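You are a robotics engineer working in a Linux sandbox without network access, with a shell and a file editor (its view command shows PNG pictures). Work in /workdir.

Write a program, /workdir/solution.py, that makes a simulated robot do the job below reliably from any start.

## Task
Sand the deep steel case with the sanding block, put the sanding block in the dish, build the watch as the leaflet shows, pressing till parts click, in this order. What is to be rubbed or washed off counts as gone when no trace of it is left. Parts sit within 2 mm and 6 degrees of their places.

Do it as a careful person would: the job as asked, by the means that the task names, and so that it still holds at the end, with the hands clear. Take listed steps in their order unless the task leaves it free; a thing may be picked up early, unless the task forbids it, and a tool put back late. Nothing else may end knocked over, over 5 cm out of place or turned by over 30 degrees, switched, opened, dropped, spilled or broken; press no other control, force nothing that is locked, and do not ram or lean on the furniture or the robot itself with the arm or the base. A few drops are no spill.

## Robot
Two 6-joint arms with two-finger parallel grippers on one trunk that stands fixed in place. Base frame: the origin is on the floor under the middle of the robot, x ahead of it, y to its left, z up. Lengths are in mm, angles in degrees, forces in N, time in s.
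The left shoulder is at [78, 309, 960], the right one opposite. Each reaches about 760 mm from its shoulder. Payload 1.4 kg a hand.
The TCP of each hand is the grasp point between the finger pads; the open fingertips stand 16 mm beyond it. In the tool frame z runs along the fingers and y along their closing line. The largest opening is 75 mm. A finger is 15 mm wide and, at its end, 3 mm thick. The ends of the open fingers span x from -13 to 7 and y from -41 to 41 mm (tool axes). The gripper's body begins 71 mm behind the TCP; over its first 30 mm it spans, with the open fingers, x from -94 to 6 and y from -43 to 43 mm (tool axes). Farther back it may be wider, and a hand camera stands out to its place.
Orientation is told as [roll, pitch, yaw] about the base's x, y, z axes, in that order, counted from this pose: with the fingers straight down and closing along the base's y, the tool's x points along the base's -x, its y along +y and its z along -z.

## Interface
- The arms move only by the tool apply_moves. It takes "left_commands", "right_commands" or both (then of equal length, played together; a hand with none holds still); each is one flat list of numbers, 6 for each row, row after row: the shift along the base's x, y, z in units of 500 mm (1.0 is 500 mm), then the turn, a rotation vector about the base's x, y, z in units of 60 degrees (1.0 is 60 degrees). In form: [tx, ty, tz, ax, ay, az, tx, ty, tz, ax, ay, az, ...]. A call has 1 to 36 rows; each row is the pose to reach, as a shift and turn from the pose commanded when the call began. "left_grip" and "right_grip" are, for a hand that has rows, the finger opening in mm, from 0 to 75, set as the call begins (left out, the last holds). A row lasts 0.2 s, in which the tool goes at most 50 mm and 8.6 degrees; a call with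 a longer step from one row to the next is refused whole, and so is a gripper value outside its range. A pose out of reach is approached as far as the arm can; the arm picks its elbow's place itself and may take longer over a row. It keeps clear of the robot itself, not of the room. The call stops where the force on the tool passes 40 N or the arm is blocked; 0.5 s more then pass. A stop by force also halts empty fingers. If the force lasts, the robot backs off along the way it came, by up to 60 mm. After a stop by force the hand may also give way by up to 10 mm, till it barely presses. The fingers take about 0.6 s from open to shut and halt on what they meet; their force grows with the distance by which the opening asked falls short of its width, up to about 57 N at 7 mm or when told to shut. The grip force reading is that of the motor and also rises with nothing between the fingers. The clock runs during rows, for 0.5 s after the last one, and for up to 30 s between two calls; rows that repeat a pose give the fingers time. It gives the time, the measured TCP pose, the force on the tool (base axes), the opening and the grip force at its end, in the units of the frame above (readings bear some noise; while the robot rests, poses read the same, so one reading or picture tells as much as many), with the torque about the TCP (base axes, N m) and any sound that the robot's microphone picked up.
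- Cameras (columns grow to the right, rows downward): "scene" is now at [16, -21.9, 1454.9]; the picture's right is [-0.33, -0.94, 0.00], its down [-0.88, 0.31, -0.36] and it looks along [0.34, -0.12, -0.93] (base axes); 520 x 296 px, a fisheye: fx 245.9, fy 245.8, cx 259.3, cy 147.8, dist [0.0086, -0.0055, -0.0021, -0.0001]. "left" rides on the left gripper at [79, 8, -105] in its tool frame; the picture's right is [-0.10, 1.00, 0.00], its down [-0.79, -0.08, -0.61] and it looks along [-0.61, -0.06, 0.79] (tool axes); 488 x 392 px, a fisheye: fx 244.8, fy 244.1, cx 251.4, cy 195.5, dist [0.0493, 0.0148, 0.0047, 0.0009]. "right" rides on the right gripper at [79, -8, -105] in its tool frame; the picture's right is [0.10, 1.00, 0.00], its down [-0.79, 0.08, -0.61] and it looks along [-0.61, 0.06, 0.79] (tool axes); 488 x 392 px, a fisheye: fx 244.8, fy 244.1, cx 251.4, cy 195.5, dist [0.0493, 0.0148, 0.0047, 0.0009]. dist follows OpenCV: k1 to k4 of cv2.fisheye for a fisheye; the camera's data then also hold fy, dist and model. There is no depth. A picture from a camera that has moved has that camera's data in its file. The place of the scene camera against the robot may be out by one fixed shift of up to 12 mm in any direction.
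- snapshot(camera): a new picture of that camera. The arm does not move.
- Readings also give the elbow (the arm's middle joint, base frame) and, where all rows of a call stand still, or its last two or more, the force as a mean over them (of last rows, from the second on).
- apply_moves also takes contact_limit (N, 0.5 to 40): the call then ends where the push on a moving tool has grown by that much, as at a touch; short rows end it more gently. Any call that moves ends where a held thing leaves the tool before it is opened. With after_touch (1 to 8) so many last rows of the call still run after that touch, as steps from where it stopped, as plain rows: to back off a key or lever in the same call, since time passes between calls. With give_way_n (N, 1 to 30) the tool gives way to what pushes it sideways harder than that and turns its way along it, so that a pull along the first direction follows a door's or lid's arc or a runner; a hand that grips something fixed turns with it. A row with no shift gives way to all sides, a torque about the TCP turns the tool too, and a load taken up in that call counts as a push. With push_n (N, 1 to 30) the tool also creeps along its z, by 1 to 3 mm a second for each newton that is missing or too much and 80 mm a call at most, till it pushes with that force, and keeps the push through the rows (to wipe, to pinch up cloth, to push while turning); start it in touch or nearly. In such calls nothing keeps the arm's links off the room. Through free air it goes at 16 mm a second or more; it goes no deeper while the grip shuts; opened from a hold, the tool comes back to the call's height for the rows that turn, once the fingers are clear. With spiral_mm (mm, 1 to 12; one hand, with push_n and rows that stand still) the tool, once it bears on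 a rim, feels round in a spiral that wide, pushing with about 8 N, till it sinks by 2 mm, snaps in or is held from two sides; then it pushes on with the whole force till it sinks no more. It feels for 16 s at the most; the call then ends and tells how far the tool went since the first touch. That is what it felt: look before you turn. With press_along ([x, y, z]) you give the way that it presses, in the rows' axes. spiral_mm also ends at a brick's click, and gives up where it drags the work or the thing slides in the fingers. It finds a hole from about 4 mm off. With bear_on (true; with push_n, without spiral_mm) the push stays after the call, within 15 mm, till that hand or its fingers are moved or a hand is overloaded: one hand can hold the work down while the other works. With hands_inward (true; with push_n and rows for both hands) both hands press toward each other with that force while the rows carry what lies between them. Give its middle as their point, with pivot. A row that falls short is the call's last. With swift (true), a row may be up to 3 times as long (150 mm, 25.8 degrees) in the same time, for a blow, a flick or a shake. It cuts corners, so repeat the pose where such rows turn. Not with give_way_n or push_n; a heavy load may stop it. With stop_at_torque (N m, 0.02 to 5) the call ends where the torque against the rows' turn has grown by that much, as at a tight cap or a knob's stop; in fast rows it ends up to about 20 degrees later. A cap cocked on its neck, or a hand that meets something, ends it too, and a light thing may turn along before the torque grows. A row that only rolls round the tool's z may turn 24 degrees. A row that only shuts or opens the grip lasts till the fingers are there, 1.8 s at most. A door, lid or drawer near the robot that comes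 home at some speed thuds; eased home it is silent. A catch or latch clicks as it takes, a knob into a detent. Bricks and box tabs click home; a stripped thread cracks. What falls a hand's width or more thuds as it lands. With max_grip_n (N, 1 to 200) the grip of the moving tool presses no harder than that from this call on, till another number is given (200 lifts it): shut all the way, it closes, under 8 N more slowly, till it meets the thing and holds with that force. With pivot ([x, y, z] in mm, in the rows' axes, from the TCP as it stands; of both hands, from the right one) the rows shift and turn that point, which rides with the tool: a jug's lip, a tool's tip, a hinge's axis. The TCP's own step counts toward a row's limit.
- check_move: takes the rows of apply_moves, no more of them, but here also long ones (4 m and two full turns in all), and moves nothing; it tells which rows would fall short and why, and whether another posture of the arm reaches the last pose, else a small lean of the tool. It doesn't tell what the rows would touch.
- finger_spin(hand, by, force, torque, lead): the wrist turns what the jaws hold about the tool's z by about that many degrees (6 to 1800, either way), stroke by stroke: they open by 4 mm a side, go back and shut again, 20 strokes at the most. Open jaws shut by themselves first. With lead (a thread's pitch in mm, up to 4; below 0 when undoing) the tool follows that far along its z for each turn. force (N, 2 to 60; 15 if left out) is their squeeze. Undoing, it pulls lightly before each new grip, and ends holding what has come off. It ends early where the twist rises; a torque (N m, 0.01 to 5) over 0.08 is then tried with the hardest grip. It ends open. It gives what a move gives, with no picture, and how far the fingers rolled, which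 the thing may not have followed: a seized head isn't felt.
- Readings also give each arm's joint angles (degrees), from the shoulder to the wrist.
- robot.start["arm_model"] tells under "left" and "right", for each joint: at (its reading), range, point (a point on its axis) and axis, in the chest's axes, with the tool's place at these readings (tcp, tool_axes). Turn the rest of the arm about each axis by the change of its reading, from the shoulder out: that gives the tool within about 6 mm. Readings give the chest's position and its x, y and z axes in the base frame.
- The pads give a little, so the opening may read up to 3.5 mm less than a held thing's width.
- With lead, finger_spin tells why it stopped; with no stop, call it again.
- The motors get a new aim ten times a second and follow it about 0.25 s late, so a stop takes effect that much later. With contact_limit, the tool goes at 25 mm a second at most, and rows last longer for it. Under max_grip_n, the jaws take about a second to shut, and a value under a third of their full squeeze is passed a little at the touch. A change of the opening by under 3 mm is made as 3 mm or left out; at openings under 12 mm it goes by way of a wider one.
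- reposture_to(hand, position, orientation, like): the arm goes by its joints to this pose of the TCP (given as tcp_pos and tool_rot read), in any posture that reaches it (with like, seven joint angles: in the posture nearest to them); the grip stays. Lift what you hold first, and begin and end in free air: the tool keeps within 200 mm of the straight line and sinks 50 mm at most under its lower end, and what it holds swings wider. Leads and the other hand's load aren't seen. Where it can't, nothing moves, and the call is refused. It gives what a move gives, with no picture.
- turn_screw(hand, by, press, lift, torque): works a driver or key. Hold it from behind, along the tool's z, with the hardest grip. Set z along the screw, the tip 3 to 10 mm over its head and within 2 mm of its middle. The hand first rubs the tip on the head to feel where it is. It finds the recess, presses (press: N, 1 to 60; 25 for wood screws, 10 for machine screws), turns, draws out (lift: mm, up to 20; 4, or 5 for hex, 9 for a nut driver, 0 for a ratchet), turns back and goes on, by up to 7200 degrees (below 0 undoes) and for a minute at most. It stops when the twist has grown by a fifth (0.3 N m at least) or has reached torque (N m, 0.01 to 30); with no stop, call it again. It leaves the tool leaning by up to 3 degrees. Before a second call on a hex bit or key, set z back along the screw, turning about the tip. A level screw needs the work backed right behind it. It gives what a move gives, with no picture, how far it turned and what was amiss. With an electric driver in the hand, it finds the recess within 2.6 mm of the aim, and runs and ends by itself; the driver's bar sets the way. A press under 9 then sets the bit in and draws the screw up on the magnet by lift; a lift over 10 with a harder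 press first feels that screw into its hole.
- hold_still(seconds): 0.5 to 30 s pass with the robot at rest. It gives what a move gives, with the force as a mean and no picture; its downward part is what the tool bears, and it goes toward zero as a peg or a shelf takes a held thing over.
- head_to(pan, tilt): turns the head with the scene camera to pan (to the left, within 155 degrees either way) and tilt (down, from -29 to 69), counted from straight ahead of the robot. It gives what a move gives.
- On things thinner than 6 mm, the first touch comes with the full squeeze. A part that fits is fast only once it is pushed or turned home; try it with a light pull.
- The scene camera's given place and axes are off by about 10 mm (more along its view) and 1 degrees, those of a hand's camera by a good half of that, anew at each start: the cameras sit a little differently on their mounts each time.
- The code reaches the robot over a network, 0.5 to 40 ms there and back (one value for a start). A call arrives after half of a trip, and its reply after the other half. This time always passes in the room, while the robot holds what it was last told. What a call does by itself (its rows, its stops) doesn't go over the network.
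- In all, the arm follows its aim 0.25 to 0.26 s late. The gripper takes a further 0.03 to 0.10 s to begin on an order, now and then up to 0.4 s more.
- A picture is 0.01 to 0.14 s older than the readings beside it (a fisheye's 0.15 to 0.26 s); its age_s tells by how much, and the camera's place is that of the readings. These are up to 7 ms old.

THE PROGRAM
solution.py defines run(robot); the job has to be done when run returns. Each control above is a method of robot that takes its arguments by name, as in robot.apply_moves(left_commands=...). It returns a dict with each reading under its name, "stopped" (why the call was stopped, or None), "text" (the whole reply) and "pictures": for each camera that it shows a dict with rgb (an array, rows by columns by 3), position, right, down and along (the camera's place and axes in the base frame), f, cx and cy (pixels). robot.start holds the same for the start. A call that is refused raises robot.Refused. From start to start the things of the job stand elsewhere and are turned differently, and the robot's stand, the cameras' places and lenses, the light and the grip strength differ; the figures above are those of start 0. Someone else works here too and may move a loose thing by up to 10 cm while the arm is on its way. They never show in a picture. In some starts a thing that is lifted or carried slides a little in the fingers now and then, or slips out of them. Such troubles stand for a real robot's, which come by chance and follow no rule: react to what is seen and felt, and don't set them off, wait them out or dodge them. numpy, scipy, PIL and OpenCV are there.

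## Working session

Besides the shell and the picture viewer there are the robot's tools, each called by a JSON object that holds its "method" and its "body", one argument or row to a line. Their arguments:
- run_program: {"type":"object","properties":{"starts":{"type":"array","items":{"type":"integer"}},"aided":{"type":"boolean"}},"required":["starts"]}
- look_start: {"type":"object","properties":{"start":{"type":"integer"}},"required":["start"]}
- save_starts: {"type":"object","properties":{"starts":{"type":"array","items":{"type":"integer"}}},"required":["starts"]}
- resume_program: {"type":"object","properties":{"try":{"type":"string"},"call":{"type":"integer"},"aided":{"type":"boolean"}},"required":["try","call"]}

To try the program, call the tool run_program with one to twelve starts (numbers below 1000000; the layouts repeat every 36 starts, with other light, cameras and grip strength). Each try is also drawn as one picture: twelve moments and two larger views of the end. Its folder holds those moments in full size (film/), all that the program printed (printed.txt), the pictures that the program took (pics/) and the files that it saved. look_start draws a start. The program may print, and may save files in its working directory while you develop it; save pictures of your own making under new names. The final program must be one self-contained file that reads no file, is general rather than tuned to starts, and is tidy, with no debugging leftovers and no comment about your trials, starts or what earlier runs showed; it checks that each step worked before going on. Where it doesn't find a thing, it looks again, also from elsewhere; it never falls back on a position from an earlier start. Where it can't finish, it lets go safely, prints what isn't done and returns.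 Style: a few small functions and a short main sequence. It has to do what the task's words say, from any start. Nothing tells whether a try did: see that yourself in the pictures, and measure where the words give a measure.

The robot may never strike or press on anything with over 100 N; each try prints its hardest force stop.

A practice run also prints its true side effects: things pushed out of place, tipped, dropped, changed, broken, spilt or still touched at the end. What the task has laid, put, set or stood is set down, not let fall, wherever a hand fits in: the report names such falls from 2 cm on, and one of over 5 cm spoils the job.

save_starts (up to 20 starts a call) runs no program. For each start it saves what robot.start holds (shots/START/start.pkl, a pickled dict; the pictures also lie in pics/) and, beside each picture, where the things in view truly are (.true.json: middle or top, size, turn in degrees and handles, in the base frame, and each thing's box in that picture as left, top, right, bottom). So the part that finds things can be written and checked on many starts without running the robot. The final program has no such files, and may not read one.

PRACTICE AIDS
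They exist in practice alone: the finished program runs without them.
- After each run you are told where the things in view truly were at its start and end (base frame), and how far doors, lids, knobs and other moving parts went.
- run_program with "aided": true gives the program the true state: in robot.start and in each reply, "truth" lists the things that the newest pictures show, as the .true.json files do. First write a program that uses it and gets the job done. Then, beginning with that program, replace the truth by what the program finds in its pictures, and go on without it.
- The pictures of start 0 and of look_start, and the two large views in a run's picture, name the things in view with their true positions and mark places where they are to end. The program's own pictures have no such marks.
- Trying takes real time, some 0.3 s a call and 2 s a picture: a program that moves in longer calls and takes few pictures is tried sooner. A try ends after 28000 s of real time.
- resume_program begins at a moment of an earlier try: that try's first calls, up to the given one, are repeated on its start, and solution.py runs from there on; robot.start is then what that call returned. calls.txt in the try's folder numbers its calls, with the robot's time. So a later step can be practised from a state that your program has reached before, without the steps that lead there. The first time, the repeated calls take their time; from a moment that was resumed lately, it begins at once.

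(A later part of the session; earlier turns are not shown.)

```bash
cd /workdir; cat src/80_job.py
```

```text
# ------------------------------------------------------------------ the job

IN_DISH = turns(at(z=DISH_FLOOR))
FLOOR_MAP = np.dstack([*np.mgrid[-18:18:.5, -18:18:.5], np.full((72, 72), FLOOR)])
QUARTERS = (45, -45, -135, 135)
CROSSWISE = range(-60, -29, 15), range(30, 61, 15)
# The block is tipped, so that the flat of its sole bears on the rim in one quarter: its edges would catch.
ON_RIM = np.array([turns(at(yaw=angle) @ at(20.3, 0, RIM) @ frame(turn([0, 5, 0])) @ at(-4)) for angle in QUARTERS])


def watch_case(bench):
    """Measures how the case is turned in the holder; gives the view."""
    view = look_at(bench, bench.case.pose[:3, 3], ACROSS_LUGS)
    bench.active.insist(bench.case in view.things, bench.active.pose, "does not make out the case")
    return view


def rust_left(bench):
    """By how many per cent the brownest patch of the case's floor is browner than the floor at large."""
    view = look_at(bench, bench.case.pose[:3, 3], INTO_CASE)
    pixels, eye = view.project(carry(bench.case.pose, FLOOR_MAP)), carry(inv(bench.case.pose), view.pose[:3, 3])
    at_rim = FLOOR_MAP + eye * (RIM - FLOOR) / eye[2]
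    shown = view.shows(pixels) & (norm(np.array([FLOOR_MAP, at_rim])[..., :2], axis=3).max(0) < 15)
    bench.active.insist(shown.sum() > 1000, bench.active.pose, "does not see into the case")
    if view.sample(pixels, view.materials["yellow"])[shown].mean() > .7:
        raise Defeat("the case has left its holder")
    brown = np.log(view.sample(pixels).clip(1)) @ (100, 0, -100)
    patches = gaussian_filter(brown * shown, 5)[shown] / gaussian_filter(1.0 * shown, 5)[shown]
    return patches.max() - np.median(patches)


def rub(arm, spot, strokes=40, force=8.0, reach=13.0):
    """Strokes the block along its length about the spot where it lies.

    The soft arm drags it by a sideways force, which is corrected by where each stroke ends.
    """
    def aim(side):
        push = spot[:3, :3] @ [side * drags[side], across, -force]
        pose = spot @ at(reach * side) @ inv(arm.held)
        return arm.straining(arm.joints(pose), push, carry(arm.held, (-reach * side, 0, 0)), most=60)

    sole, drags, across = arm.held[:3, 3], {1: .35 * force, -1: .35 * force}, 0.0
    on_rim = arm.play([arm.straining(arm.angles, -force * UP, sole)] * 2, 12)
    spot = frame(spot[:3, :3], carry(arm.pose, sole))
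    for side in [1, -1] * (strokes // 2):
        if on_rim:
            free = arm.play([aim(side)] * 2, 35)
            x, y, _ = carry(inv(spot) @ arm.pose, sole)
            on_rim = free and abs(x) < 2 * reach and abs(y) < reach
            drags[side] = np.clip(drags[side] + .05 * (reach - side * x), 1, .7 * force)
            across -= .04 * y
    arm.play([arm.read] * 2, 20)
    arm.rise(20)
    arm.insist(on_rim, arm.pose, "lost its way on the rim")


def sand_quarter(bench, quarter):
    """Sands one quarter of the case with a hold that leaves the arm some reach to spare."""
    arm = bench.holding(bench.block)
    if arm and carry(inv(arm.held), TIP)[2] < 4:  # the block has slid so far that the fingers would touch the case
        lay_down(bench, bench.block)
    farther = at(x=10) @ ON_RIM
    radial = (ON_RIM[quarter, :, :2, 0] @ polar(1, QUARTERS[quarter])) ** 2
    later = [*bench.case.pose @ farther, bench.dish.pose @ IN_DISH]
    arm, place = fetch(bench, bench.block, bench.case, farther[quarter], radial, later)
    place = at(x=-10) @ place @ at(-carry(inv(arm.held), TIP)[0])
    land(bench, arm, bench.case, place, (2.5, 2.5, 4), 1.5)
    rub(arm, bench.case.pose @ place)


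def sand(bench):
    """Sands for one more round than it takes till no rust shows, for its last traces are too faint for the camera."""
    clean = 0
    for _ in range(5):
        for quarter in np.repeat(range(len(QUARTERS)), 2):
            persist(sand_quarter, bench, quarter)
        left = persist(rust_left, bench)
        clean += left < 6.5
        if clean == 2:
            return
    if left > 13:
        raise Defeat("the rust does not come off")


def clear_dish(bench):
    """Lays a strap that is in the way on the bare table."""
    if bench.dish.pose is None:
        search(bench, bench.dish)
    for strap in [strap for strap in bench.straps if strap.pose is not None]:
        points = carry(inv(bench.dish.pose) @ strap.pose, strap.edges[:, :3])
        if bench.holding(strap) or (norm(points[:, :2], axis=1) < 36).any():
            lay_down(bench, strap)


def block_in_dish(bench):
    view = look_at(bench, bench.dish.middle)
    return bench.detect([view], bench.block) and apart(bench.block.pose, bench.dish.pose) < 20


def put_block_away(bench):
    if bench.dish.pose is None:
        search(bench, bench.dish)
    if bench.holding(bench.block) or not block_in_dish(bench):
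        arm, place = fetch(bench, bench.block, bench.dish, IN_DISH)
        land(bench, arm, bench.dish, place, 3.5, 4)
        let_go(arm)
        if not block_in_dish(bench):
            raise Trouble("the block is not in the dish")


def lay_on_case(bench, part, places, within, extra=0.0):
    """Lets a part go just over one of these places on the case."""
    arm, place = fetch(bench, part, bench.case, at(z=part.drop) @ places, extra)
    land(bench, arm, bench.case, place, within)
    let_go(arm)
    part.pose, part.pressed = bench.case.pose @ at(z=-part.drop) @ place, False
    bench.look(arm)


def seen_seated(bench, part):
    return any(part in look_at(bench, part.middle, [eye]).things and bench.seated(part, part.pose) for eye in CLOSE_UP)


def drop_in(bench, part, places):
    """The ring and the dial lie loose on the floor of the case."""
    if not bench.at_seat(part):
        lay_on_case(bench, part, places, (.9, .9, 2.5))
    for yaws in (*CROSSWISE, None):
        if seen_seated(bench, part):
            return
        if yaws and bench.at_seat(part):
            sweep(bench, part, yaws)
    search(bench, part, anew=True)
    raise Trouble(f"the {part.name} is not in its seat")


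def fit_ring(bench):
    drop_in(bench, bench.ring, turns(bench.ring.seat))
    bench.fitted(bench.ring)


def fit_dial(bench):
    """Twelve o'clock goes toward the lugs, however the case is turned."""
    dial = bench.dial
    if not bench.holding(dial):
        watch_case(bench)
    drop_in(bench, dial, dial.seat[None])
    for allowed in (3.5, 4, 4.5, 5, 5.5, 5.5, 6):
        watch_case(bench)
        askew = yaw_of(inv(bench.case.pose) @ dial.pose)
        if abs(askew) < allowed:
            return bench.fitted(dial)
        spin_dial(bench, -askew)
    raise Trouble("the dial is askew")


def click_in(bench, part, pad_sets, opening):
    """Presses a part that lies at its seat till it clicks; tells whether it did, else notes where it lies."""
    for pads in pad_sets:
        if not bench.clicks and bench.at_seat(part):
            press(bench, part, pads, opening)
    if not bench.clicks:
        bench.detect([look_at(bench, bench.case.middle)], part)
        return False
    bench.fitted(part)
    return True


def fit_cover(bench, part, height, opening):
    """The glass and the bezel are not gripped again on the case, which would lift it, but nudged to its middle."""
    if not bench.at_seat(part):
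        lay_on_case(bench, part, turns(part.seat), (.8, .8, 1.6))
    if not click_in(bench, part, [turns(at(z=height), 15)], opening):
        for yaws in CROSSWISE:
            if bench.at_seat(part):
                pinch(bench, part, yaws)
        raise Trouble(f"the {part.name} did not click")


def straighten(bench, strap):
    """Turns the case by its bezel till its lugs point along the holder's bar, and lines up a strap that lies there."""
    for _ in range(5):
        view = watch_case(bench)
        if bench.at_seat(strap) and not bench.detect([view], strap, anywhere=False):
            search(bench, strap)
        askew = yaw_of(inv(bench.holder.pose) @ bench.case.pose)
        if abs(askew) > 2.5:
            pinch(bench, bench.bezel, range(0, 360, 15), -askew)
        elif bench.at_seat(strap) and abs(yaw_of(inv(bench.case.pose @ strap.seat) @ strap.pose)) > 1.8:
            align(bench, strap)
        else:
            return


def strap_pads(rise):
    """One fingertip goes on the strap; the other, higher by rise, goes on the glass and keeps the case from tipping."""
    slope = frame(turn([0, np.degrees(np.arcsin(rise / 40.6)), 0]))
    return [at(9, 0, 5.3, swing) @ slope @ at(-20.3, yaw=yaw) for swing in range(-12, 13, 6) for yaw in (90, -90)]


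def fit_strap(bench, strap):
    rolls = np.array([0, 7, -7, 14, -14])  # a far strap is reached with a leaning hand
    places = np.array([strap.seat @ frame(turn([roll, 0, 0]), abs(roll) / 6 * UP) for roll in rolls])
    if not bench.clicks and not bench.holding(strap):
        straighten(bench, strap)
    if not bench.clicks and (strap.pressed or not bench.at_seat(strap)):
        lay_on_case(bench, strap, places, (.5, 1, 2), abs(rolls) / 2)
        straighten(bench, strap)
    if not click_in(bench, strap, [strap_pads(11), strap_pads(12.5)], 38):
        raise Trouble(f"the {strap.name} did not click")


def finish(bench, arm):
    """Sets down what the hand still holds, if need be right where it is, and takes the hand away."""
    try:
        if arm.load:
            persist(lay_down, bench, arm.load, tries=3)
    except Defeat:
        if arm.load:
            arm.play([at(z=TABLE - arm.lowest(arm.pose)) @ arm.aim], 5, contact_limit=10)
            let_go(arm)
    arm.park()


def run(robot):
    bench = Bench(robot)
    steps = [("finding the things", survey),
             ("clearing the dish", clear_dish),
             ("sanding the case", sand),
             ("putting the block in the dish", put_block_away),
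             ("fitting the ring", fit_ring),
             ("fitting the dial", fit_dial),
             ("fitting the glass", fit_cover, bench.glass, 5, 8),
             ("fitting the bezel", fit_cover, bench.bezel, 6.8, 39),
             ("fitting the buckle strap", fit_strap, bench.buckle),
             ("fitting the tail strap", fit_strap, bench.tail),
             ("making sure that the block is still in the dish", put_block_away)]
    for number, (_, step, *arguments) in enumerate(steps):
        try:
            persist(step, bench, *arguments)
        except Defeat as failure:
            print(f"{failure}; not done: {', '.join(name for name, *_ in steps[number:])}")
            break
    for arm in bench.arms:
        try:
            persist(finish, bench, arm, tries=3)
        except Defeat as failure:
            print(f"{failure}; not done: taking the {arm.side} hand away")
```

```bash
cd /workdir; cat src/70_handle.py
```

```text
# ------------------------------------------------------------------ looking around

OVERVIEW = [(-110, 0, 235), (-85, 70, 235), (-85, -70, 235), (-165, 0, 215), (-130, 105, 215), (-130, -105, 215)]
CLOSE_UP = [(-45, 35, 165), (-45, -35, 165)]
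ACROSS_LUGS = [(-85, 0, 135), (-110, 0, 120), (-80, 45, 135), (-80, -45, 135), (-60, 0, 150)]
INTO_CASE = [(x, y, 165) for x in (0, -30) for y in (75, -75)] + [(-65, 0, 165), (-90, 0, 155), (-115, 0, 145)]
SURVEY = {"left": [(40, 130), (-70, 190), (-150, 40)], "right": [(-150, -130), (-130, -300), (0, -220)]}


def look_at(bench, point, eyes=OVERVIEW, arms=None):
    """Takes a picture of a point with a hand's camera at one of these offsets from it, rather an early one."""
    camera = np.array([79, 0, -105])
    poses = np.array([frame(fingertips(yaw, lean)[:3, :3], np.add(point, eye)) @ at(*-camera)
                      for eye in eyes for yaw in range(-105, 106, 15) for lean in LEANS])
    x, y, z = ((inv(poses) @ [*point, 1])[:, :3] - camera).T
    astray = ((np.degrees(np.arctan2(-x, z)) - 14) / 6) ** 2 + (np.degrees(np.arctan2(y, z)) / 15) ** 2
    arm, index = cheapest(bench, poses, 75, astray + np.linspace(0, len(eyes) / 2, len(poses)), arms=arms or bench.loaded)
    bench.use(arm)
    arm.travel(poses[index], None if arm.load else 75)
    return bench.look(arm)


def find_holder(bench, arm):
    """Ties an arm's readings to the holder; gives the view that shows it."""
    middle = (450, 0, TABLE) if bench.holder.pose is None else bench.holder.middle
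    for offset in ((0, 0, 0), (90, 0, 0), (20, 90, 0), (20, -90, 0)):
        view = look_at(bench, np.add(middle, offset), arms=[arm])
        if arm.tied:
            return view
    raise Trouble("the holder is not to be seen")


def survey(bench):
    """Looks over the table, with both arms unless one is loaded, and notes where the loose things lie."""
    views = []
    for arm in bench.loaded or bench.arms:
        if not arm.tied:
            views.append(find_holder(bench, arm))
        views += [look_at(bench, carry(bench.holder.pose, (x, y, 0)), arms=[arm]) for x, y in SURVEY[arm.side]]
    for thing in bench.loose:
        if not bench.holding(thing):
            bench.detect(views, thing)


def search(bench, thing, anew=False):
    """Looks for a thing around its last place, then all over the table."""
    last = bench.holder.middle - (100, 0, 0) if thing.pose is None else thing.middle
    if anew:
        thing.pose = None
    for offset in islice(bench.glances, 5):
        view = look_at(bench, (*last[:2] + offset, TABLE))
        for tray in bench.trays:  # it may have been moved with the tray that it lies on
            if tray is not thing:
                bench.detect([view], tray)
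        if bench.detect([view], thing):
            return
    thing.pose = None
    survey(bench)
    if thing.pose is None:
        raise Trouble(f"the {thing.name} is not to be seen")


# ------------------------------------------------------------------ handling

def persist(step, *arguments, tries=12):
    """Repeats a step that runs into trouble."""
    for _ in range(tries):
        try:
            return step(*arguments)
        except (Trouble, ValueError, cv2.error) as trouble:  # the last two: a picture gave nothing to go by
            print(trouble)
    raise Defeat(f"{tries} tries have failed")


def settle(bench, arm, goal, point, within, below=0.0, aside=0.0):
    """Brings a point of the tool to where goal() wants it, within so far along the holder's axes; gives the last view.

    The way down is first tried out in free air, as it changes how the joints lie in their play.
    """
    def miss():
        return carry(arm.pose, point) - carry(goal(), point)

    def near():
        return norm(miss() @ bench.holder.pose[:3, :3] / within) < 1 + attempt / 6

    arm.arrive(at(*7 * UP + aside / 2) @ goal(), aside)
    bench.look(arm)
    bias = np.zeros(2)
    for attempt in range(10):
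        arm.arrive(at(*-bias, -below) @ goal(), aside)
        bias = np.clip(bias + .4 * miss()[:2], -2, 2)
        if near() or attempt % 3 == 2:
            view = bench.look(arm)
            if near():
                return view
    arm.insist(False, goal(), "does not get to its place")


def hover(bench, thing, places, extra, then):
    """Brings the best hand over the thing and makes sure of where it lies; gives the arm and its hold."""
    watcher, searched = None, False
    for attempt in range(6):
        arm, hold, _ = route(bench, thing, places, extra, then)
        there = norm(turn_of(inv(arm.pose) @ thing.pose @ hold)) < 12 and apart(arm.pose, thing.pose @ hold) < 20
        if arm is not watcher or not there:
            bench.use(arm)
            arm.travel(thing.pose @ hold, thing.opening)
        if arm is watcher and (there or attempt > 2):
            return arm, hold
        watcher = arm
        if not bench.detect([bench.look(arm)], thing) and not searched:
            search(bench, thing)
            watcher, searched = None, True
    raise Trouble(f"the {thing.name} does not stay where it was seen")


def take(bench, thing, places, extra, then):
    """Grips and lifts a thing with a hold that serves for one of the places."""
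    if thing.pose is None:
        search(bench, thing)
    try:
        arm, hold = hover(bench, thing, places, extra, then)
    except Trouble:
        search(bench, thing, anew=True)
        raise
    view = settle(bench, arm, lambda: thing.pose @ hold, TIP, (1.8, 1.8, 1.1 + thing.sink / 3))
    if thing in view.things or thing not in bench.straps:  # a strap that a finger has tipped up would be flipped over
        arm.grip(0, thing.sink, max_grip_n=thing.force)
    if abs(arm.width - thing.width) > 3.5:
        arm.shunned.append(arm.pose)
        if arm.width > 1.5:  # opened wider, the fingers might wedge themselves between two things
            arm.grip(min(arm.width + 8, thing.opening))
        search(bench, thing, anew=True)
        raise Trouble(f"the fingers missed the {thing.name}")
    arm.load, arm.held = thing, inv(arm.pose) @ thing.pose
    arm.held[1, 3] -= carry(arm.held, thing.centre)[1]
    arm.rise(20, 6, thing.aside * thing.pose[:3, 0])
    bench.look(arm)


def land(bench, arm, base, place, within, below=0.0):
    """Lowers the load to a place on the base thing, aiming so far below it."""
    def goal():
        return base.pose @ place @ inv(arm.held)

    arm.travel(goal())
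    if base not in bench.look(arm).things and base in bench.loose:
        search(bench, base)
        arm.travel(goal())
        bench.look(arm)
    settle(bench, arm, goal, arm.held[:3, 3], within, below, arm.load.aside * (base.pose @ place)[:3, 0])


def let_go(arm):
    thing, arm.load = arm.load, None
    thing.pose = arm.pose @ arm.held
    arm.grip(thing.opening - 1)
    arm.rise(8, 4)
    arm.rise(17)


def set_aside(bench, arm, spot):
    land(bench, arm, bench.holder, inv(bench.holder.pose) @ spot, 3.5, 4)
    let_go(arm)


def fetch(bench, thing, base, places, extra=0.0, then=()):
    """Gets the thing into a hand that reaches one of the places on the base thing; gives the arm and the place."""
    for _ in range(4):
        if not bench.holding(thing):
            take(bench, thing, base.pose @ places, extra, then)
        arm, _, goal = route(bench, thing, base.pose @ places, extra)
        if isinstance(goal, int):
            return arm, places[goal]
        set_aside(bench, arm, goal)
    raise Trouble(f"no hand gets the {thing.name} to the {base.name}")


def lay_down(bench, thing):
    """Lays a thing on a free spot of the table."""
    arm, place = fetch(bench, thing, bench.holder, inv(bench.holder.pose) @ free_spots(bench, thing))
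    set_aside(bench, arm, bench.holder.pose @ place)


def reach_seat(bench, part, pads, opening, within, below=0.0):
    """Brings empty fingertips to one of these frames on a part's seat; gives the arm."""
    poses = np.array([bench.case.pose @ part.seat @ pad @ fingertips(0, lean) for pad in pads for lean in LEANS])
    arm, index = cheapest(bench, poses, opening, skip=part)
    bench.use(arm)
    arm.travel(poses[index], opening)
    bench.look(arm)
    settle(bench, arm, lambda: poses[index], TIP, within, below)
    return arm


def press(bench, part, pads, opening):
    """Presses a part into its seat, harder and harder; an arm keeps up the hardest push for a moment only."""
    arm = reach_seat(bench, part, pads, opening, (1.8, 1.8, 3.5), -.8)
    seat = bench.case.pose @ part.seat
    touch, point, part.pressed = arm.aim, carry(inv(arm.pose), seat[:3, 3]), True
    for force, step, give in ((5, 8, 3.3), (11, 8, 6), (18, 12, 6.5), (26, 20, 6.5), (38, 135, np.inf)):
        swift = step > 50
        free = arm.play([arm.straining(arm.angles, -force * UP, point, np.inf if swift else 60)] * 2, step, swift=swift)
        if bench.clicks or not free:
            break
        if carry(inv(seat) @ arm.pose, TIP_CORNERS)[:, 2].min() < pads[0][2, 3] - give:  # the fingers have met nothing
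            part.pose = None
            break
    if free:
        arm.play([touch], 15)
    arm.rise(25)


def twist(bench, arm, angle):
    """Turns the hand round the case's axis."""
    axis = arm.aim @ inv(arm.pose) @ bench.case.pose
    arm.play([axis @ at(yaw=share * angle) @ inv(axis) @ arm.aim for share in (.25, .5, .75, 1, 1)])


def pinch(bench, part, yaws, angle=0.0):
    """Closes the fingers lightly round the top of the case, which centres the part on it, and turns it by an angle."""
    arm = reach_seat(bench, part, [at(z=-.5, yaw=yaw) for yaw in yaws], 56, (1.4, 1.4, 2))
    arm.grip(0, max_grip_n=8)
    if angle:
        arm.rise(-2)
        twist(bench, arm, angle)
    arm.grip(56)
    arm.rise(25)


def sweep(bench, part, yaws):
    """Closes the fingers just over the rim of the case, which pushes in a part that hangs there."""
    arm = reach_seat(bench, part, [at(z=RIM - FLOOR, yaw=yaw) for yaw in yaws], 52, (1.2, 1.2, 1.2))
    for _ in range(4):
        arm.grip(34, max_grip_n=8)
        too_low = arm.width > 38
        arm.grip(52)
        if not too_low:
            break
        arm.rise(1)
    arm.rise(25)


def align(bench, strap):
    """Nearly closes the fingers round the far part of a strap, which swings it into line with the lugs."""
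    arm = reach_seat(bench, strap, side_grips(-.5, strap.centre[0] * np.array([1.3, 1.6])), 40, (.7, 3, 1.8))
    arm.grip(22, max_grip_n=8)
    arm.grip(34)
    arm.rise(25)


def spin_dial(bench, angle):
    """Turns the dial in the case with the fingertips on its face."""
    arm = reach_seat(bench, bench.dial, turns(at(z=6.4)), 24, (1.5, 1.5, 1.6), -1)
    for force in (6, 6, 6, 3):  # the wrist gives a little each time, till both fingers bear
        arm.play([arm.straining(arm.angles, -force * UP, TIP)] * 2, 6)
    twist(bench, arm, angle)
    arm.play([arm.read])
    arm.rise(25, 6)
```

```bash
cd /workdir; cat src/50_bench.py src/60_plan.py
```

```text
# ------------------------------------------------------------------ what lies where

FOUND = .45  # the score from which a thing counts as seen


class Bench:
    """The arms, the things and the bare places of the table."""

    def __init__(self, robot):
        self.arms = [Arm(robot, side) for side in ("left", "right")]
        self.holder, self.case, self.block = make_holder(), make_case(), make_block()
        self.board, self.rest, self.dish = self.trays = make_trays()
        self.ring, self.dial, self.glass, self.bezel = self.round_parts = make_round_parts()
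        self.buckle, self.tail = self.straps = make_straps()
        self.parts = [self.block, self.tail, self.buckle, self.dial, self.ring, self.bezel, self.glass]  # not yet fitted
        self.things = [make_shelf(), self.holder, self.case, *self.loose]
        self.bare = np.zeros(GRID.shape[:2], np.uint8)
        self.glances = cycle(((0, 0), (-70, 70), (50, -70), (-70, -70), (50, 70)))  # each search looks from elsewhere
        self.active = None

    @property
    def loose(self):
        return [*self.trays, *self.parts]

    @property
    def loaded(self):
        return [arm for arm in self.arms if arm.load]

    @property
    def clicks(self):
        return sum(arm.clicks for arm in self.arms)

    def fitted(self, part):
        self.parts.remove(part)
        for arm in self.arms:
            arm.clicks = 0

    def use(self, arm):
        if arm is not self.active:
            self.arms[arm is self.arms[0]].park()
            self.active = arm

    def holding(self, thing):
        return next((arm for arm in self.arms if arm.load is thing), None)

    def others(self, thing):
        return [other for other in self.things if other is not thing and other.pose is not None]

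    def look(self, arm):
        """Takes a picture and sets by it the arm's errors, its load, the things nearby and the bare places."""
        view = arm.look()
        if not arm.tied:
            arm.balance = view.balance = colour_balance(view)
        if arm.load:
            arm.load.pose = arm.pose @ arm.held
        self.tie(arm, view)
        if arm.load:
            self.watch_load(view, arm)
        if self.holder in view.things and arm.load not in self.straps:  # a strap hides the lugs
            self.locate_case(view)
        for thing in self.loose:
            if thing.pose is not None and thing is not arm.load and norm(thing.middle - arm.pose[:3, 3]) < 150:
                self.detect([view], thing, anywhere=False)
        if arm.tied:
            points = level(TABLE)
            bare = (view.sharpness(points) > .1) & (view.sample(view.project(points), view.materials["table"]) > .5)
            self.bare |= cv2.morphologyEx(bare.astype(np.uint8), cv2.MORPH_OPEN, np.ones((4, 4)))
        return view

    def tie(self, arm, view):
        """The holder is fixed, level and square to the table: it shows how the arm's readings are off."""
        def fit(guess):
            return view.fit(holder, guess, (10, 10, 10, 3, 3, 3), (14, 8, 5, 3, 2, 2), self.others(holder), .65 * share)

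        holder = self.holder
        share = .27 if arm.tied and apart(arm.pose, holder.pose) < 130 else .55  # from close by, a part of it will do
        seen = fit(holder.pose) if arm.tied else best_of(fit(guess.pose) for guess in likely_poses(view, holder, TABLE))
        if .5 < seen.quality < .88:  # its long edges may fit though it lies farther along
            shifted = best_of(fit(seen.pose @ at(y=along)) for along in (-12, 12))
            seen = shifted if shifted.quality > seen.quality + .04 else seen
        if seen.quality < .62 or view.shows(view.project(carry(seen.pose, holder.edges[:, :3]))).mean() < share:
            return
        if holder.pose is None:
            holder.pose = at(*seen.pose[:2, 3], TABLE, 15 * round(yaw_of(seen.pose) / 15))
            self.case.pose = holder.pose @ at(z=CASE_FOOT)
        arm.anchor(view, seen, holder.pose)
        arm.tied = True
        view.things.append(holder)

    def locate_case(self, view):
        """The case has some play between the holder's pins; its lugs show how it is turned."""
        case, others = self.case, self.others(self.case)
        if norm((view.pose - case.pose)[:3, 3]) < 230:
            guess = view.vote(case, self.holder.pose @ at(z=CASE_FOOT), others)
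            quality, pose, certainty = view.fit(case, guess, (1, 1, .1, .1, .1, 2), (2, 2, 2), others)
            if quality > .3 and inv(certainty)[5, 5] < .4 ** 2:
                case.pose = at(*between(case.pose, pose, .6)[:2, 3], case.pose[2, 3], yaw_of(pose))
                view.things.append(case)

    def at_seat(self, part):
        return part.pose is not None and not self.holding(part) and apart(part.pose, self.case.pose @ part.seat) < 8

    def seated(self, part, pose):
        gap = (inv(self.case.pose @ part.seat) @ pose)[:3, 3]
        return norm(gap[:2]) < 3 and abs(gap[2]) < 2

    def match(self, view, thing, guess, spread):
        """Fits a loose thing near a guess; the quality also tells how well it is seen and how its colours agree."""
        others = self.others(thing)
        guess = view.vote(thing, guess, others)
        if thing is self.dial:
            guess = turned_to_twelve(view, guess)
        quality, pose, _ = view.fit(thing, guess, spread, (4, 3, 2, 2), others)
        if thing is self.glass and (apart(pose, self.case.pose) < 35 or tilt_of(pose) > 12):  # other edges pass for it
            return Fit(0.0, pose)
        if thing is self.bezel and apart(pose, self.case.pose) < 8 and golden(view, pose) < .67:
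            return Fit(0.0, pose)
        if thing in self.straps and norm(carry(pose, thing.edges[:, :3]) - self.case.pose[:3, 3], axis=1).min() < 17:
            return Fit(0.0, pose)
        core = carry(pose, (thing.edges[:, :3] + thing.centre) / 2)
        if thing in self.parts and any(other.covers(core).mean() > .7 for other in others if other in self.parts):
            return Fit(0.0, pose)
        shown = np.clip(view.sharpness(carry(pose, thing.edges[:, :3])) / .8, 0, 1).mean()
        colours = .5 + likeness(view, thing, pose) / 2 if thing.looks else np.sqrt(quality)
        return Fit(quality * shown ** .3 * colours, pose)

    def fit(self, view, thing, guess, ground):
        """The same where it can rest: in its seat or on the ground, a map of heights."""
        if thing in self.trays:
            if np.mean(ground[cells(carry(guess, thing.edges[:, :3]))] > 0) > .3:
                return Fit(0.0, guess)
            return self.match(view, thing, guess, (6, 6, 4, 1.5, 1.5, 5))
        if thing.seat is not None and apart(self.case.pose @ thing.seat, guess) < thing.span[0] - 1:
            seat = self.case.pose @ thing.seat
            fit = self.match(view, thing, levelled(guess, seat[2, 3]), (3, 3, .3, .5, .5, 3))
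            if fit.quality > FOUND and self.seated(thing, fit.pose):
                return fit
        on, beside = (resting(thing, guess, heights) for heights in (ground, cv2.erode(ground, np.ones((5, 5)))))
        height = .5 if self.board in view.things and on[2, 3] > TABLE + 10 and thing in self.round_parts else 1.5
        rests = [on, beside][:1 + (abs(on - beside).max() > .1)]
        if thing in self.straps and tilt_of(on) > 1:  # it may lean on one long edge
            rests += [on @ frame(turn([roll, 0, 0])) for roll in (-30, -15, 15, 30)]
        return best_of(self.match(view, thing, rest, (6, 6, height, 1, 1, 5) if tilt_of(rest) < 1 else (6, 6, 3, 7, 4, 5))
                       for rest in rests if abs(carry(rest, thing.centre) - carry(guess, thing.centre))[2] < 11)

    def detect(self, views, thing, anywhere=True):
        """Looks for a thing in these views, at its last place or anywhere around; tells whether it shows."""
        if thing is self.glass and self.at_seat(thing):  # there it can only be felt
            return False
        above = self.loose[self.loose.index(thing):] + [arm.load for arm in self.arms]
        ground = height_map([other for other in self.others(thing) if other not in above])
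        guesses = [(view, fit) for view in views for z in thing.levels * anywhere
                   for fit in likely_poses(view, thing, TABLE + z)
                   if thing.pose is None or apart(fit.pose, thing.pose) < 230]
        guesses = [(view, fit.pose) for view, fit in sorted(guesses, key=lambda guess: -guess[1].quality)[:24]]
        guesses = [(view, thing.pose) for view in views if thing.pose is not None] + guesses
        fits = [(view, self.fit(view, thing, guess, ground)) for view, guess in guesses]
        fits += [(view, glass_on_table(view)) for view in views if thing is self.glass]
        best, seen_in = Fit(FOUND, None), None
        for view, (quality, pose, _) in fits:
            if quality and thing.pose is not None and unmoved(pose, thing.pose):
                quality += .1
            if quality > best.quality:
                best, seen_in = Fit(quality, pose), view
        if seen_in:
            thing.pose = best.pose
            seen_in.things.append(thing)
        return bool(seen_in)

    def watch_load(self, view, arm):
        """Measures how the thing sits in the fingers, where it may have slid."""
        thing = arm.load
        thing.pose = arm.pose @ arm.held
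        shape, others = thing.close_up, self.others(thing)
        still = view.fit(shape, thing.pose, (.8, .8, .8, 1, 1, 1.5), (2, 2, 2), others)
        slid = view.fit(shape, view.vote(shape, thing.pose, others), (2, 2, 2.5, 5, 5, 2), (5, 3, 2, 2), others)
        faint = thing is self.glass and apart(thing.pose, self.case.pose) < 40  # the case's rim looks much like it
        quality, pose, _ = slid if slid.quality > max(still.quality + (.3 if faint else .08), .5) else still
        if quality > .3:
            thing.pose, arm.held = pose, inv(arm.pose) @ pose

    def heights(self, skip):
        """Two maps of heights over the table: of the known things, and of what else may stand there."""
        hidden = (self.bare == 0) & (height_map(self.others(None)) == 0)
        depth = CELL * cv2.distanceTransform(hidden.astype(np.uint8), cv2.DIST_L2, 5).clip(0, 200)
        behind = np.inf if self.holder.pose is None else self.holder.pose[0, 3] + 60
        unknown = np.clip(2.3 * (depth - 3), 0, np.where(GRID[..., 0] > behind, 270, 26))
        return height_map(self.others(skip)), unknown


# ------------------------------------------------------------------ planning

LEANS = (-15, -6, 2, 8, 14, 20, 25, 30, 35, 39)
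RELAY = 9  # what it costs to set a thing down and take it anew
SHELF_EDGE, SHELF_TOP = 172, 860  # by its own readings, the robot keeps its hands before or over its shelf


def hand_points(*widths):
    """Points on the hand that meet the things on the table first, and some in its camera's sight.

    The fingers move between these widths, the widest of which comes first.
    """
    corners = [finger[:4] + share * (finger[4:] - finger[:4]) for width in widths for finger in hand_hulls(width)[0:3:2]
               for share in (0, .1, .2, .35, .55, .8)]
    middles = [(points[:2] + points[2:]) / 2 for points in corners]
    sight, rail = [(75, 0, -80), (70, 0, -60), (62, 0, -40)], [(0, 53, -65), (0, -53, -65)]
    return np.vstack([*corners, *middles, *hand_hulls(widths[0])[1:], sight, rail])


def pose_costs(arm, poses, hand, heights):
    """What speaks against each of these tool poses; infinite where it is out of reach or the hand meets something."""
    def hand_at(tools):
        return np.einsum("nij,pj->npi", tools[:, :3, :3], hand) + tools[:, None, :3, 3]

    flat = poses.reshape(-1, 4, 4)
    costs, angles = np.full(len(flat), np.inf), arm.joints(flat)
    room = arm.chain.room(angles)
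    wrist = (flat @ [40, 0, -170, 1])[:, :2]
    near = np.flatnonzero((room > 3) & (norm(wrist - arm.chain.points[0, :2] * [1, -1], axis=1) > 230))
    if len(near):
        flat, (known, unknown) = flat[near], heights
        room = np.minimum(room[near], 5 + arm.chain.room(arm.joints(at(z=CRUISE - TABLE) @ flat)))
        points, as_read = hand_at(flat), hand_at(arm.chain.forward(angles[near])[0])
        off_shelf = np.maximum(as_read[..., 0] - SHELF_EDGE, as_read[..., 2] - SHELF_TOP).min(1)
        hit, close, doubtful, tall = (
            (layer[cells(points)] + TABLE - points[..., 2]).max(1).clip(0) for layer in
            (known, cv2.dilate(known, np.ones((5, 5))), unknown, np.where(unknown > 26, unknown + 10, -99)))
        lean = -np.degrees(np.arcsin(flat[:, 2, 0]))
        cost = ((lean - 8) / 12) ** 2 + 5 * np.clip(1 - room / 18, 0, 1) ** 2 + .5 * (8 - off_shelf).clip(0)
        cost += .4 * close ** 2 + hit ** 2 + .1 * doubtful
        for pose in arm.shunned:
            cost += 8 * ((norm((flat - pose)[:, :3, 3], axis=1) < 9) & (norm(turn_of(flat @ inv(pose)), axis=1) < 10))
        costs[near] = np.where((room > 0) & (off_shelf > -6) & (hit < 7) & (tall < 3), cost, np.inf)
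    return costs.reshape(poses.shape[:-2])


def cheapest(bench, poses, width, extra=0.0, skip=None, arms=None):
    """The arm and the tool pose that serve best; an arm that is at work is liked better."""
    heights = bench.heights(skip)
    costs = np.array([pose_costs(arm, poses, hand_points(width), heights) + extra + .7 * (arm is not bench.active)
                      for arm in arms or bench.arms])
    arm, index = np.unravel_index(costs.argmin(), costs.shape)
    if costs.min() == np.inf:
        raise Trouble("no arm gets there")
    return (arms or bench.arms)[arm], index


def free_spots(bench, thing):
    """A few poses for each yaw where the thing has room on the bare table before the holder."""
    clear = CELL * cv2.distanceTransform(bench.bare & (bench.heights(thing)[0] == 0), cv2.DIST_L2, 5)
    middles = GRID[::10, ::10].reshape(-1, 2)
    middles = middles[(middles[:, 0] < bench.holder.pose[0, 3] - 50) & (abs(middles[:, 1]) < 260)]
    points, spots, arm = thing.edges[:, :2], [], bench.holding(thing)
    stilts = max(-carry(inv(arm.held), TIP)[2], 0) if arm else 0  # the fingers may reach below it
    for yaw in range(0, 360, 30):
        pose = at(0, 0, TABLE + stilts, yaw) @ at(*-thing.corners.mean(0)[:2])
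        room = clear[cells(middles[:, None] + points @ pose[:2, :2].T + pose[:2, 3])].min(1)
        order = np.argsort(norm(middles - [340, 0], axis=1) - 6 * np.minimum(room, 25))
        spots += [at(*middles[k]) @ pose for k in order[room[order] > 14][:25:8]]
    return np.array(spots)


def route(bench, thing, places, extra=0.0, then=()):
    """The arm, its hold (the tool's pose on the thing) and the index of the place to go for.

    Where no hold serves both ends, a free spot to change the hold at is given instead of the index.
    A hold that also serves for one place of each set in then is liked better.
    """
    def costs(arm, poses, holds):
        return pose_costs(arm, poses[:, None] @ holds, hand, heights)

    def best(goals, toll):
        choices = [(np.inf, None, None, None)]
        for arm, (holds, first) in starts.items():
            total = first + costs(arm, goals, holds) + np.reshape(toll, (-1, 1))
            goal, hold = np.unravel_index(total.argmin(), total.shape)
            choices.append((total.min(), arm, holds[hold], goal))
        return min(choices, key=lambda choice: choice[0])

    hand, heights = hand_points(thing.opening - 1, thing.width + 1), bench.heights(thing)
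    every = np.array([grip @ fingertips(0, lean) for grip in thing.grips for lean in LEANS])
    starts = {arm: (inv(arm.held)[None], np.zeros(1)) for arm in bench.arms if arm.load is thing}
    for arm in [] if starts else bench.arms:
        first = costs(arm, thing.pose[None], every)[0] + .7 * (arm is not bench.active)
        first += np.repeat([norm((grip[:2, 3] - thing.centre[:2]) / (25, 3)) ** 2 + tilt_of(grip) / 3
                            for grip in thing.grips], len(LEANS))
        first += .5 * (norm(turn_of(inv(arm.pose) @ thing.pose @ every), axis=1) > 4)
        first += sum(np.minimum(costs(arm, later, every).min(0) / len(then), RELAY) for later in then)
        if first.min() < np.inf:
            keep = np.argsort(first)[:min(90, np.isfinite(first).sum())]
            starts[arm] = every[keep], first[keep]
    cost, arm, hold, index = best(places, extra)
    spots = free_spots(bench, thing) if cost > RELAY + 3 else []
    if len(spots):
        onward = np.min([(costs(arm, spots, every) + (costs(arm, places, every) + np.reshape(extra, (-1, 1))).min(0)).min(1)
                         for arm in bench.arms], 0)
        relay = best(spots, onward + RELAY)
        if relay[0] < cost:
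            return relay[1], relay[2], spots[relay[3]]
    if cost == np.inf:
        raise Trouble(f"no hold on the {thing.name} serves")
    return arm, hold, int(index)
```

```bash
cd /workdir; cat dev/harness.py; cat rs; cat tools/ed.py
```

```text
# ================================================================== DEV HARNESS
import resource, pickle, builtins, functools, time, traceback
np.set_printoptions(linewidth=220, suppress=True, formatter={'float': lambda x: f'{x:g}'})
_out = open('log.txt', 'w'); LOG = []; TRUTH = {}; CLOCK = [0]; DEPTH = [0]; BENCH = []; SPY = []; QUIET = [True]; CALLS = [0]
def r1(x): return np.round(x, 1)
def r2(x): return np.round(x, 2)
def say(*a): builtins.print(f'{CLOCK[0]:6.1f}', ' ' * DEPTH[0], *a, file=_out, flush=True)
def print(*a): say('PRINT', *a); builtins.print(*a)
def P(T):
    h = BENCH[0].holder.pose if BENCH else None; p = T[:3, 3] - (0 if T[2, 3] < 300 else (0, 0, TABLE) if h is None else h[:3, 3])
    return f'({p[0]:.1f} {p[1]:.1f} {p[2]:.1f} y{yaw_of(T):.1f} t{min(tilt_of(T),180-tilt_of(T)):.1f})'
def show(x):
    if isinstance(x, Thing): return x.name
    if isinstance(x, Arm): return x.side
    if isinstance(x, View): return f'#{getattr(x,"index","?")}'
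    if isinstance(x, np.ndarray): return P(x) if x.shape == (4, 4) else str(r2(x)) if x.size < 8 else '.'
    if isinstance(x, (list, tuple)): return '[' + ' '.join(map(show, x)) + ']' if len(x) < 5 else '.'
    if isinstance(x, (float, np.floating)): return f'{x:.2f}'
    return str(x) if isinstance(x, (int, str, bool, np.bool_, type(None))) else '.'
def traced(f, name, quiet=False):
    @functools.wraps(f)
    def g(*a, **k):
        if not quiet: say('>', name, *[show(x) for x in a if show(x) != '.'], f'@{CALLS[0]}')
        DEPTH[0] += 1
        try: r = f(*a, **k)
        except Exception as e: DEPTH[0] -= 1; say('!', name, repr(e)); raise
        DEPTH[0] -= 1
        if quiet: say('=', name, *[show(x) for x in a if show(x) != '.'], '->', show(r))
        elif r is not None: say('<', name, show(r))
        return r
    return g
NAMES = {'holder': 'deep steel case', 'case': 'deep steel case', 'parts board': 'watch parts board', 'dial': 'dial movement', 'glass': 'domed watch glass', 'bezel': 'fluted bezel'}
MID = {'glass': 2.6, 'movement ring': 2.25, 'dial': 3.6, 'bezel': 3.5, 'sanding block': 11, 'dish': 7.2, 'parts board': 9.5, 'strap rest': 8.5}
def true_text(name, pose=None):
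    t = SPY[0].seen.get(NAMES.get(name, name))
    if not t or 'centre' not in t: return ''
    if pose is None or not HOLDER or BENCH[0].holder.pose is None: return f"T[{t['centre'][0]:.0f} {t['centre'][1]:.0f} {t['foot_top_z'][0]-740:.0f}..{t['foot_top_z'][1]-740:.0f} yaw {t.get('yaw')} tilt {t.get('tilt')}]"
    mid = carry(pose, {'tail strap': (56.7, 0, 1.8), 'buckle strap': (42.7, 0, 2), 'case': (2.2, 0, 5.9)}.get(name, (0, 0, MID.get(name, 0))))
    rel = np.array(t['centre']) - HOLDER[0]; err = mid - BENCH[0].holder.pose[:3, 3] - rel
    dy = wrap(yaw_of(pose) - t.get('yaw', 0) - {'dial': 90, 'case': 90, 'buckle strap': 180}.get(name, 0))
    if name not in ('dial', 'tail strap', 'buckle strap'): dy = (dy + 90) % 180 - 90
    ytxt = '' if name in ('glass', 'bezel', 'movement ring') else f' {dy:.1f}d'
    return f"T[{rel[0]:.0f} {rel[1]:.0f} {t['foot_top_z'][0]-740:.0f}..{t['foot_top_z'][1]-740:.0f} y{t.get('yaw'):.0f} t{t.get('tilt'):.0f}] E[{err[0]:.1f} {err[1]:.1f} {err[2]:.1f}{ytxt}]"
HOLDER = []
class Spy:
    def __init__(s, robot): s.robot = robot; s.start = robot.start; s.Refused = robot.Refused; s.truth(robot.start); SPY.append(s)
    def truth(s, d):
        s.seen = {t['name']: t for t in d.get('truth') or [] if 'centre' in t or 'top' in t}; TRUTH.update(s.seen)
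        c = s.seen.get('deep steel case')
        if c and not HOLDER: HOLDER.append(np.array([round((c['centre'][0] - 22) / 50) * 50 + 19.8, round(c['centre'][1] / 50) * 50, 740]))
    def snapshot(s, **k):
        d = s.robot.snapshot(**k); s.truth(d); CALLS[0] += 1; return d
    def reposture_to(s, **k):
        CALLS[0] += 1; t = CLOCK[0]
        try: d = s.robot.reposture_to(**k)
        except s.Refused as e: say('   TEXT regain refused', e); raise
        CLOCK[0] = d['clock']; m = np.subtract(d[k['hand'] + '_tcp_pos'], k['position'])
        if norm(m) > 2.5 or d['clock'] - t > 1.5: say('   regain', r1(m), r1(d['clock'] - t))
        return d
    def hold_still(s, **k):
        d = s.robot.hold_still(**k); CLOCK[0] = d['clock']; CALLS[0] += 1
        if 'heard' in d['text']: say('   TEXT', [l for l in d['text'].split('\n') if 'heard' in l])
        return d
    def apply_moves(s, **k):
        if CLOCK[0] > CLOCK_LIMIT: raise RuntimeError('clock limit')
        d = s.robot.apply_moves(**k); CLOCK[0] = d['clock']; s.last = d; CALLS[0] += 1
        extra = [l for l in d['text'].split('\n') if not l.startswith(('left_', 'right_', 'chest', 'head', 'clock', 'left joints', 'right joints', 'stops so far')) and 'joints allow' not in l]
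        side = 'left' if 'left_commands' in k else 'right'
        if extra: say('   TEXT', extra, d[side + '_wrist_force'], 'width', d[side + '_grip_width'])
        return d
_look = Arm.look
def look(s, *a, **k):
    v = _look(s, *a, **k); v.index = len(LOG); st = [f.name for f in traceback.extract_stack()]
    v.entry = dict(pic=v.picture, side=s.side, read=s.read, errors=s.errors, angles=s.angles, mount=s.mount, width=s.width, balance=s.balance, aim=s.aim,
        truth=dict(s.robot.seen), clock=CLOCK[0], tag='/'.join(n for n in st[-14:] if n in TAGS), load=s.load and s.load.name, held=s.held, fits=[], pose=v.pose,
        things={t.name: t.pose for t in BENCH[0].things})
    LOG.append(v.entry); return v
Arm.look = look
_fit = View.fit
def fit(s, thing, guess, *a, **k):
    r = _fit(s, thing, guess, *a, **k); q, pose, _ = r
    if hasattr(s, 'entry'):
        s.entry['fits'].append((thing.name, guess, pose, q, s.pose)); d = inv(guess) @ pose; s.last_fit = (q, d)
    return r
View.fit = fit
_init = Bench.__init__
def init(s, robot): BENCH.append(s); _init(s, robot)
Bench.__init__ = init
def dtext(d): return f'{r1(d[:3,3])}{r1(turn_of(d))}'
_blook = Bench.look
def blook(s, arm):
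    e0 = arm.pose; h0 = arm.held; v = _blook(s, arm); F = v.entry['fits']; h = [f for f in F if f[0] == 'holder']
    v.entry.update(pose=v.pose, balance=v.balance)
    if arm.load: F = [f for f in F if f[0] == arm.load.name]
    txt = f'look #{v.index} {arm.side} {P(arm.pose @ at(z=16))} holder {max([f[3] for f in h], default=0):.2f} shift {r1(arm.pose[:3,3]-e0[:3,3])}'
    if arm.load: txt += f' | load q {F[-1][3]:.2f} d {dtext(inv(h0) @ arm.held)} at {P(arm.load.pose)} {true_text(arm.load.name, arm.load.pose)}'
    say(txt); return v
Bench.look = blook
_bfit = Bench.fit; SCORES = []
def bfit(s, view, thing, guess, *a):
    r = _bfit(s, view, thing, guess, *a); r[1] is None or SCORES.append((r[0], view.last_fit[0] if hasattr(view, 'last_fit') else 0, r[1], view.index)); return r
Bench.fit = bfit
_detect = Bench.detect
def detect(s, views, thing, anywhere=True):
    del SCORES[:]; old = thing.pose; r = _detect(s, views, thing, anywhere); S = sorted(SCORES, key=lambda f: -f[0])
    if S and not anywhere and not any(n in [f.name for f in traceback.extract_stack()] for n in ('take', 'land', 'lay_on_case')) : pass
    elif S and not anywhere and norm(thing.middle - BENCH[0].active.pose[:3, 3]) > 60: pass
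    elif S:
        nxt = [f[0] for f in S if apart(f[2], S[0][2]) > 10][:1]
        say(f'  detect {thing.name} {"any" if anywhere else ""} {"ok" if r else "NO"} #{S[0][3]} {S[0][0]:.2f} q {S[0][1]:.2f} next {r2(nxt)} {P(S[0][2])}', true_text(thing.name, S[0][2]))
    else: say(f'  detect {thing.name} nothing')
    return r
Bench.detect = detect
_wc = watch_case
def watch_case(b, *a):
    v = _wc(b, *a); say('  case', P(b.case.pose), true_text('case', b.case.pose)); return v
_arrive = Arm.arrive
def arrive(s, pose, *a):
    _arrive(s, pose, *a); say('  arrive', r1((s.pose @ at(z=16))[:3, 3] - (pose @ at(z=16))[:3, 3]), 'F', SPY[0].last[s.side + '_wrist_force'])
Arm.arrive = arrive
_route = route
def route(bench, thing, *a):
    t = time.process_time(); arm, hold, goal = _route(bench, thing, *a)
    say(f'route {thing.name} {arm.side} tool {P(thing.pose @ hold)} lean {-np.degrees(np.arcsin(hold[2,0])):.0f} goal {show(goal)} cpu {time.process_time()-t:.1f}'); return arm, hold, goal
TAGS = 'survey search look_at hover take land let_go set_aside fetch press rust_left rub sand_quarter sand clear_dish put_block_away drop_in click_in pinch sweep spin_dial align fit_dial fit_cover straighten fit_strap finish'.split()
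for _n in TAGS:
    if _n in globals() and _n not in ('look_at', 'hover', 'fetch'): globals()[_n] = traced(globals()[_n], _n)
TAGS += ['settle', 'lay_on_case']
_rl = rust_left
def rust_left(*a):
    m = _rl(*a); b = BENCH[0]; arm = b.holding(b.block); say('RUST', r1(m), 'tip', arm and r1(carry(inv(arm.held), TIP))); return m
_grip = Arm.grip
def grip(s, w, *a, **k):
    p = s.read; _grip(s, w, *a, **k); say('  grip', r1(w), '->', s.width, 'drift', r1((s.read - p)[:3, 3]))
Arm.grip = grip
_play = Arm.play
def play(s, aims, *a, **k):
    r = _play(s, aims, *a, **k)
    L = traceback.sys._getframe(1).f_locals
    if traceback.sys._getframe(1).f_code.co_name == 'press' and a and a[0] != 15:
        say('  stage', L['force'], 'tip', r1(carry(inv(L['seat']) @ s.pose, TIP_CORNERS)[:, 2].min()), 'F', SPY[0].last[s.side + '_wrist_force'])
    if traceback.sys._getframe(1).f_code.co_name == 'rub' and 'side' in L and aims[0] is not L.get('_') and a[0] != 20:
        rel = inv(L['spot']) @ s.pose @ s.held
        say('stroke', r1(rel[:3, 3]), r1(turn_of(rel))[:2], r1(L['across']), r1(L['drags'][L['side']]), 'end', L['side'], SPY[0].last[s.side + '_wrist_force'])
    return r
Arm.play = play
def tr(tag):
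    S = SPY[0].seen; out = []
    for n in ('deep steel case', 'dial movement', 'domed watch glass', 'fluted bezel', 'buckle strap', 'tail strap'):
        t = S.get(n)
        if t and HOLDER and norm((t['centre'] - HOLDER[0])[:2]) < (100 if 'strap' in n else 30):
            c = np.subtract(t['centre'], HOLDER[0]); z = np.subtract(t['foot_top_z'], 740)
            out.append(f"{n.split()[0 if 'strap' in n or 'dial' in n else -1]} {c[0]:.0f},{c[1]:.0f} y{t['yaw']:.0f} t{t['tilt']:.0f} z{z[0]:.0f}..{z[1]:.0f}")
    say('TR', tag, ' | '.join(out))
_press = press
def press(b, part, *a):
    tr('before'); _press(b, part, *a); b.active.look(); tr(f'after clicks {b.clicks}')
STATES = []; STEP = [0]; _persist = persist
def state_of(b):
    return dict(call=CALLS[0], step=STEP[0], clock=CLOCK[0], holder=HOLDER[:], start=b.start0, bare=np.packbits(b.bare), active=b.active and b.active.side,
        loose=[t.name for t in b.parts], things={t.name: {k: v for k, v in vars(t).items() if k in ('pose', 'fitted')} for t in b.things},
        arms=[{k: (v and v.name if k == 'load' else list(v) if isinstance(v, list) else v) for k, v in vars(a).items() if k not in ('robot', 'chain')} for a in b.arms])
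def persist(step, *a, **k):
    if [f.name for f in traceback.extract_stack()].count('persist') > 1 or traceback.extract_stack()[-2].name != 'run': return _persist(step, *a, **k)
    STEP[0] += 1
    if RESUME and STEP[0] < RESUME['step']: return
    if STEP[0] > LAST_STEP: return
    STATES.append(state_of(BENCH[0])); say(f'STEP {STEP[0]} @{CALLS[0]}')
    return _persist(step, *a, **k)
RESUME = None; LAST_STEP = 99; CLOCK_LIMIT = 2600
_init2 = Bench.__init__
def init2(s, robot):
    if not RESUME:
        s.start0 = {k: v for k, v in robot.start.items() if k in ('arm_model', 'chest position')}; return _init2(s, robot)
    R = RESUME; robot.start = {**robot.start, **R['start'], 'pictures': {'left': 0, 'right': 0}}; s.start0 = R['start']
    f, n = Arm.find_mount, Arm.note; Arm.find_mount = lambda a, p: None; Arm.note = lambda a, r: setattr(a, 'read', None)
    _init2(s, robot); Arm.find_mount, Arm.note = f, n
    T = {t.name: t for t in s.things}; HOLDER[:] = R['holder']; CALLS[0] = R['call']; CLOCK[0] = R['clock']
    for n, d in R['things'].items(): vars(T[n]).update(d)
    for a, d in zip(s.arms, R['arms']): vars(a).update({'clicks': 0, 'lags': [], **d}); a.load = a.load and T[a.load]
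    s.parts = [T[n] for n in R['loose']]; s.bare = np.unpackbits(R['bare'])[:s.bare.size].reshape(s.bare.shape); s.active = next((a for a in s.arms if a.side == R['active']), None)
Bench.__init__ = init2
_run = run
def run(robot):
    t = time.process_time()
    try: _run(Spy(robot))
    except Exception: say(traceback.format_exc()); builtins.print('CRASH', traceback.format_exc().splitlines()[-1])
    finally:
        say('END cpu', time.process_time() - t)
        say('MAXRSS MB', resource.getrusage(resource.RUSAGE_SELF).ru_maxrss // 1024)
        pickle.dump(LOG, open('log.pkl', 'wb')); pickle.dump(STATES, open('states.pkl', 'wb'))
#!/bin/bash
# ./rs RUN START STEP [LAST_STEP] : append the saved state to solution.py (after ./mk.sh ... H) and tell the call number
cd /workdir; python3 - "$@" <<'P'
import sys,pickle,zlib,base64
run,start,step=map(int,sys.argv[1:4]); S=[s for s in pickle.load(open(f'runs/{run:03d}_start{start}/states.pkl','rb')) if s['step']==step][0]
open('solution.py','a').write(f"\nimport zlib,base64\nRESUME=pickle.loads(zlib.decompress(base64.b64decode({base64.b64encode(zlib.compress(pickle.dumps(S)))!r})))\nLAST_STEP={sys.argv[4] if len(sys.argv)>4 else 99}\n")
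print(f'try {run:03d}_start{start} call',S['call'])
P
import glob as _g
def _file(f,a):
    if '/' in f: return f
    F=[p for p in sorted(_g.glob('/workdir/src/*.py')) if a in open(p).read()]
    G=[p for p in F if p.split('/')[-1].startswith(f)]
    return (G or F or ['/dev/null'])[0]
def sub(f,a,b,n=1):
    f=_file(f,a); s=open(f).read()
    if s.count(a)<1 or (n and s.count(a)!=n): print('FAILED sub',f,repr(a[:70]),s.count(a)); return
    open(f,'w').write(s.replace(a,b))
def cut(f,a,b,new):
    """replace from the start of a up to (not including) b"""
    f=_file(f,a); s=open(f).read()
    if s.count(a)!=1 or (b and b not in s[s.index(a)+1:]): print('FAILED cut',f,repr(a[:70]),s.count(a)); return
    i=s.index(a); j=s.index(b,i+1) if b else len(s); open(f,'w').write(s[:i]+new+s[j:])
```

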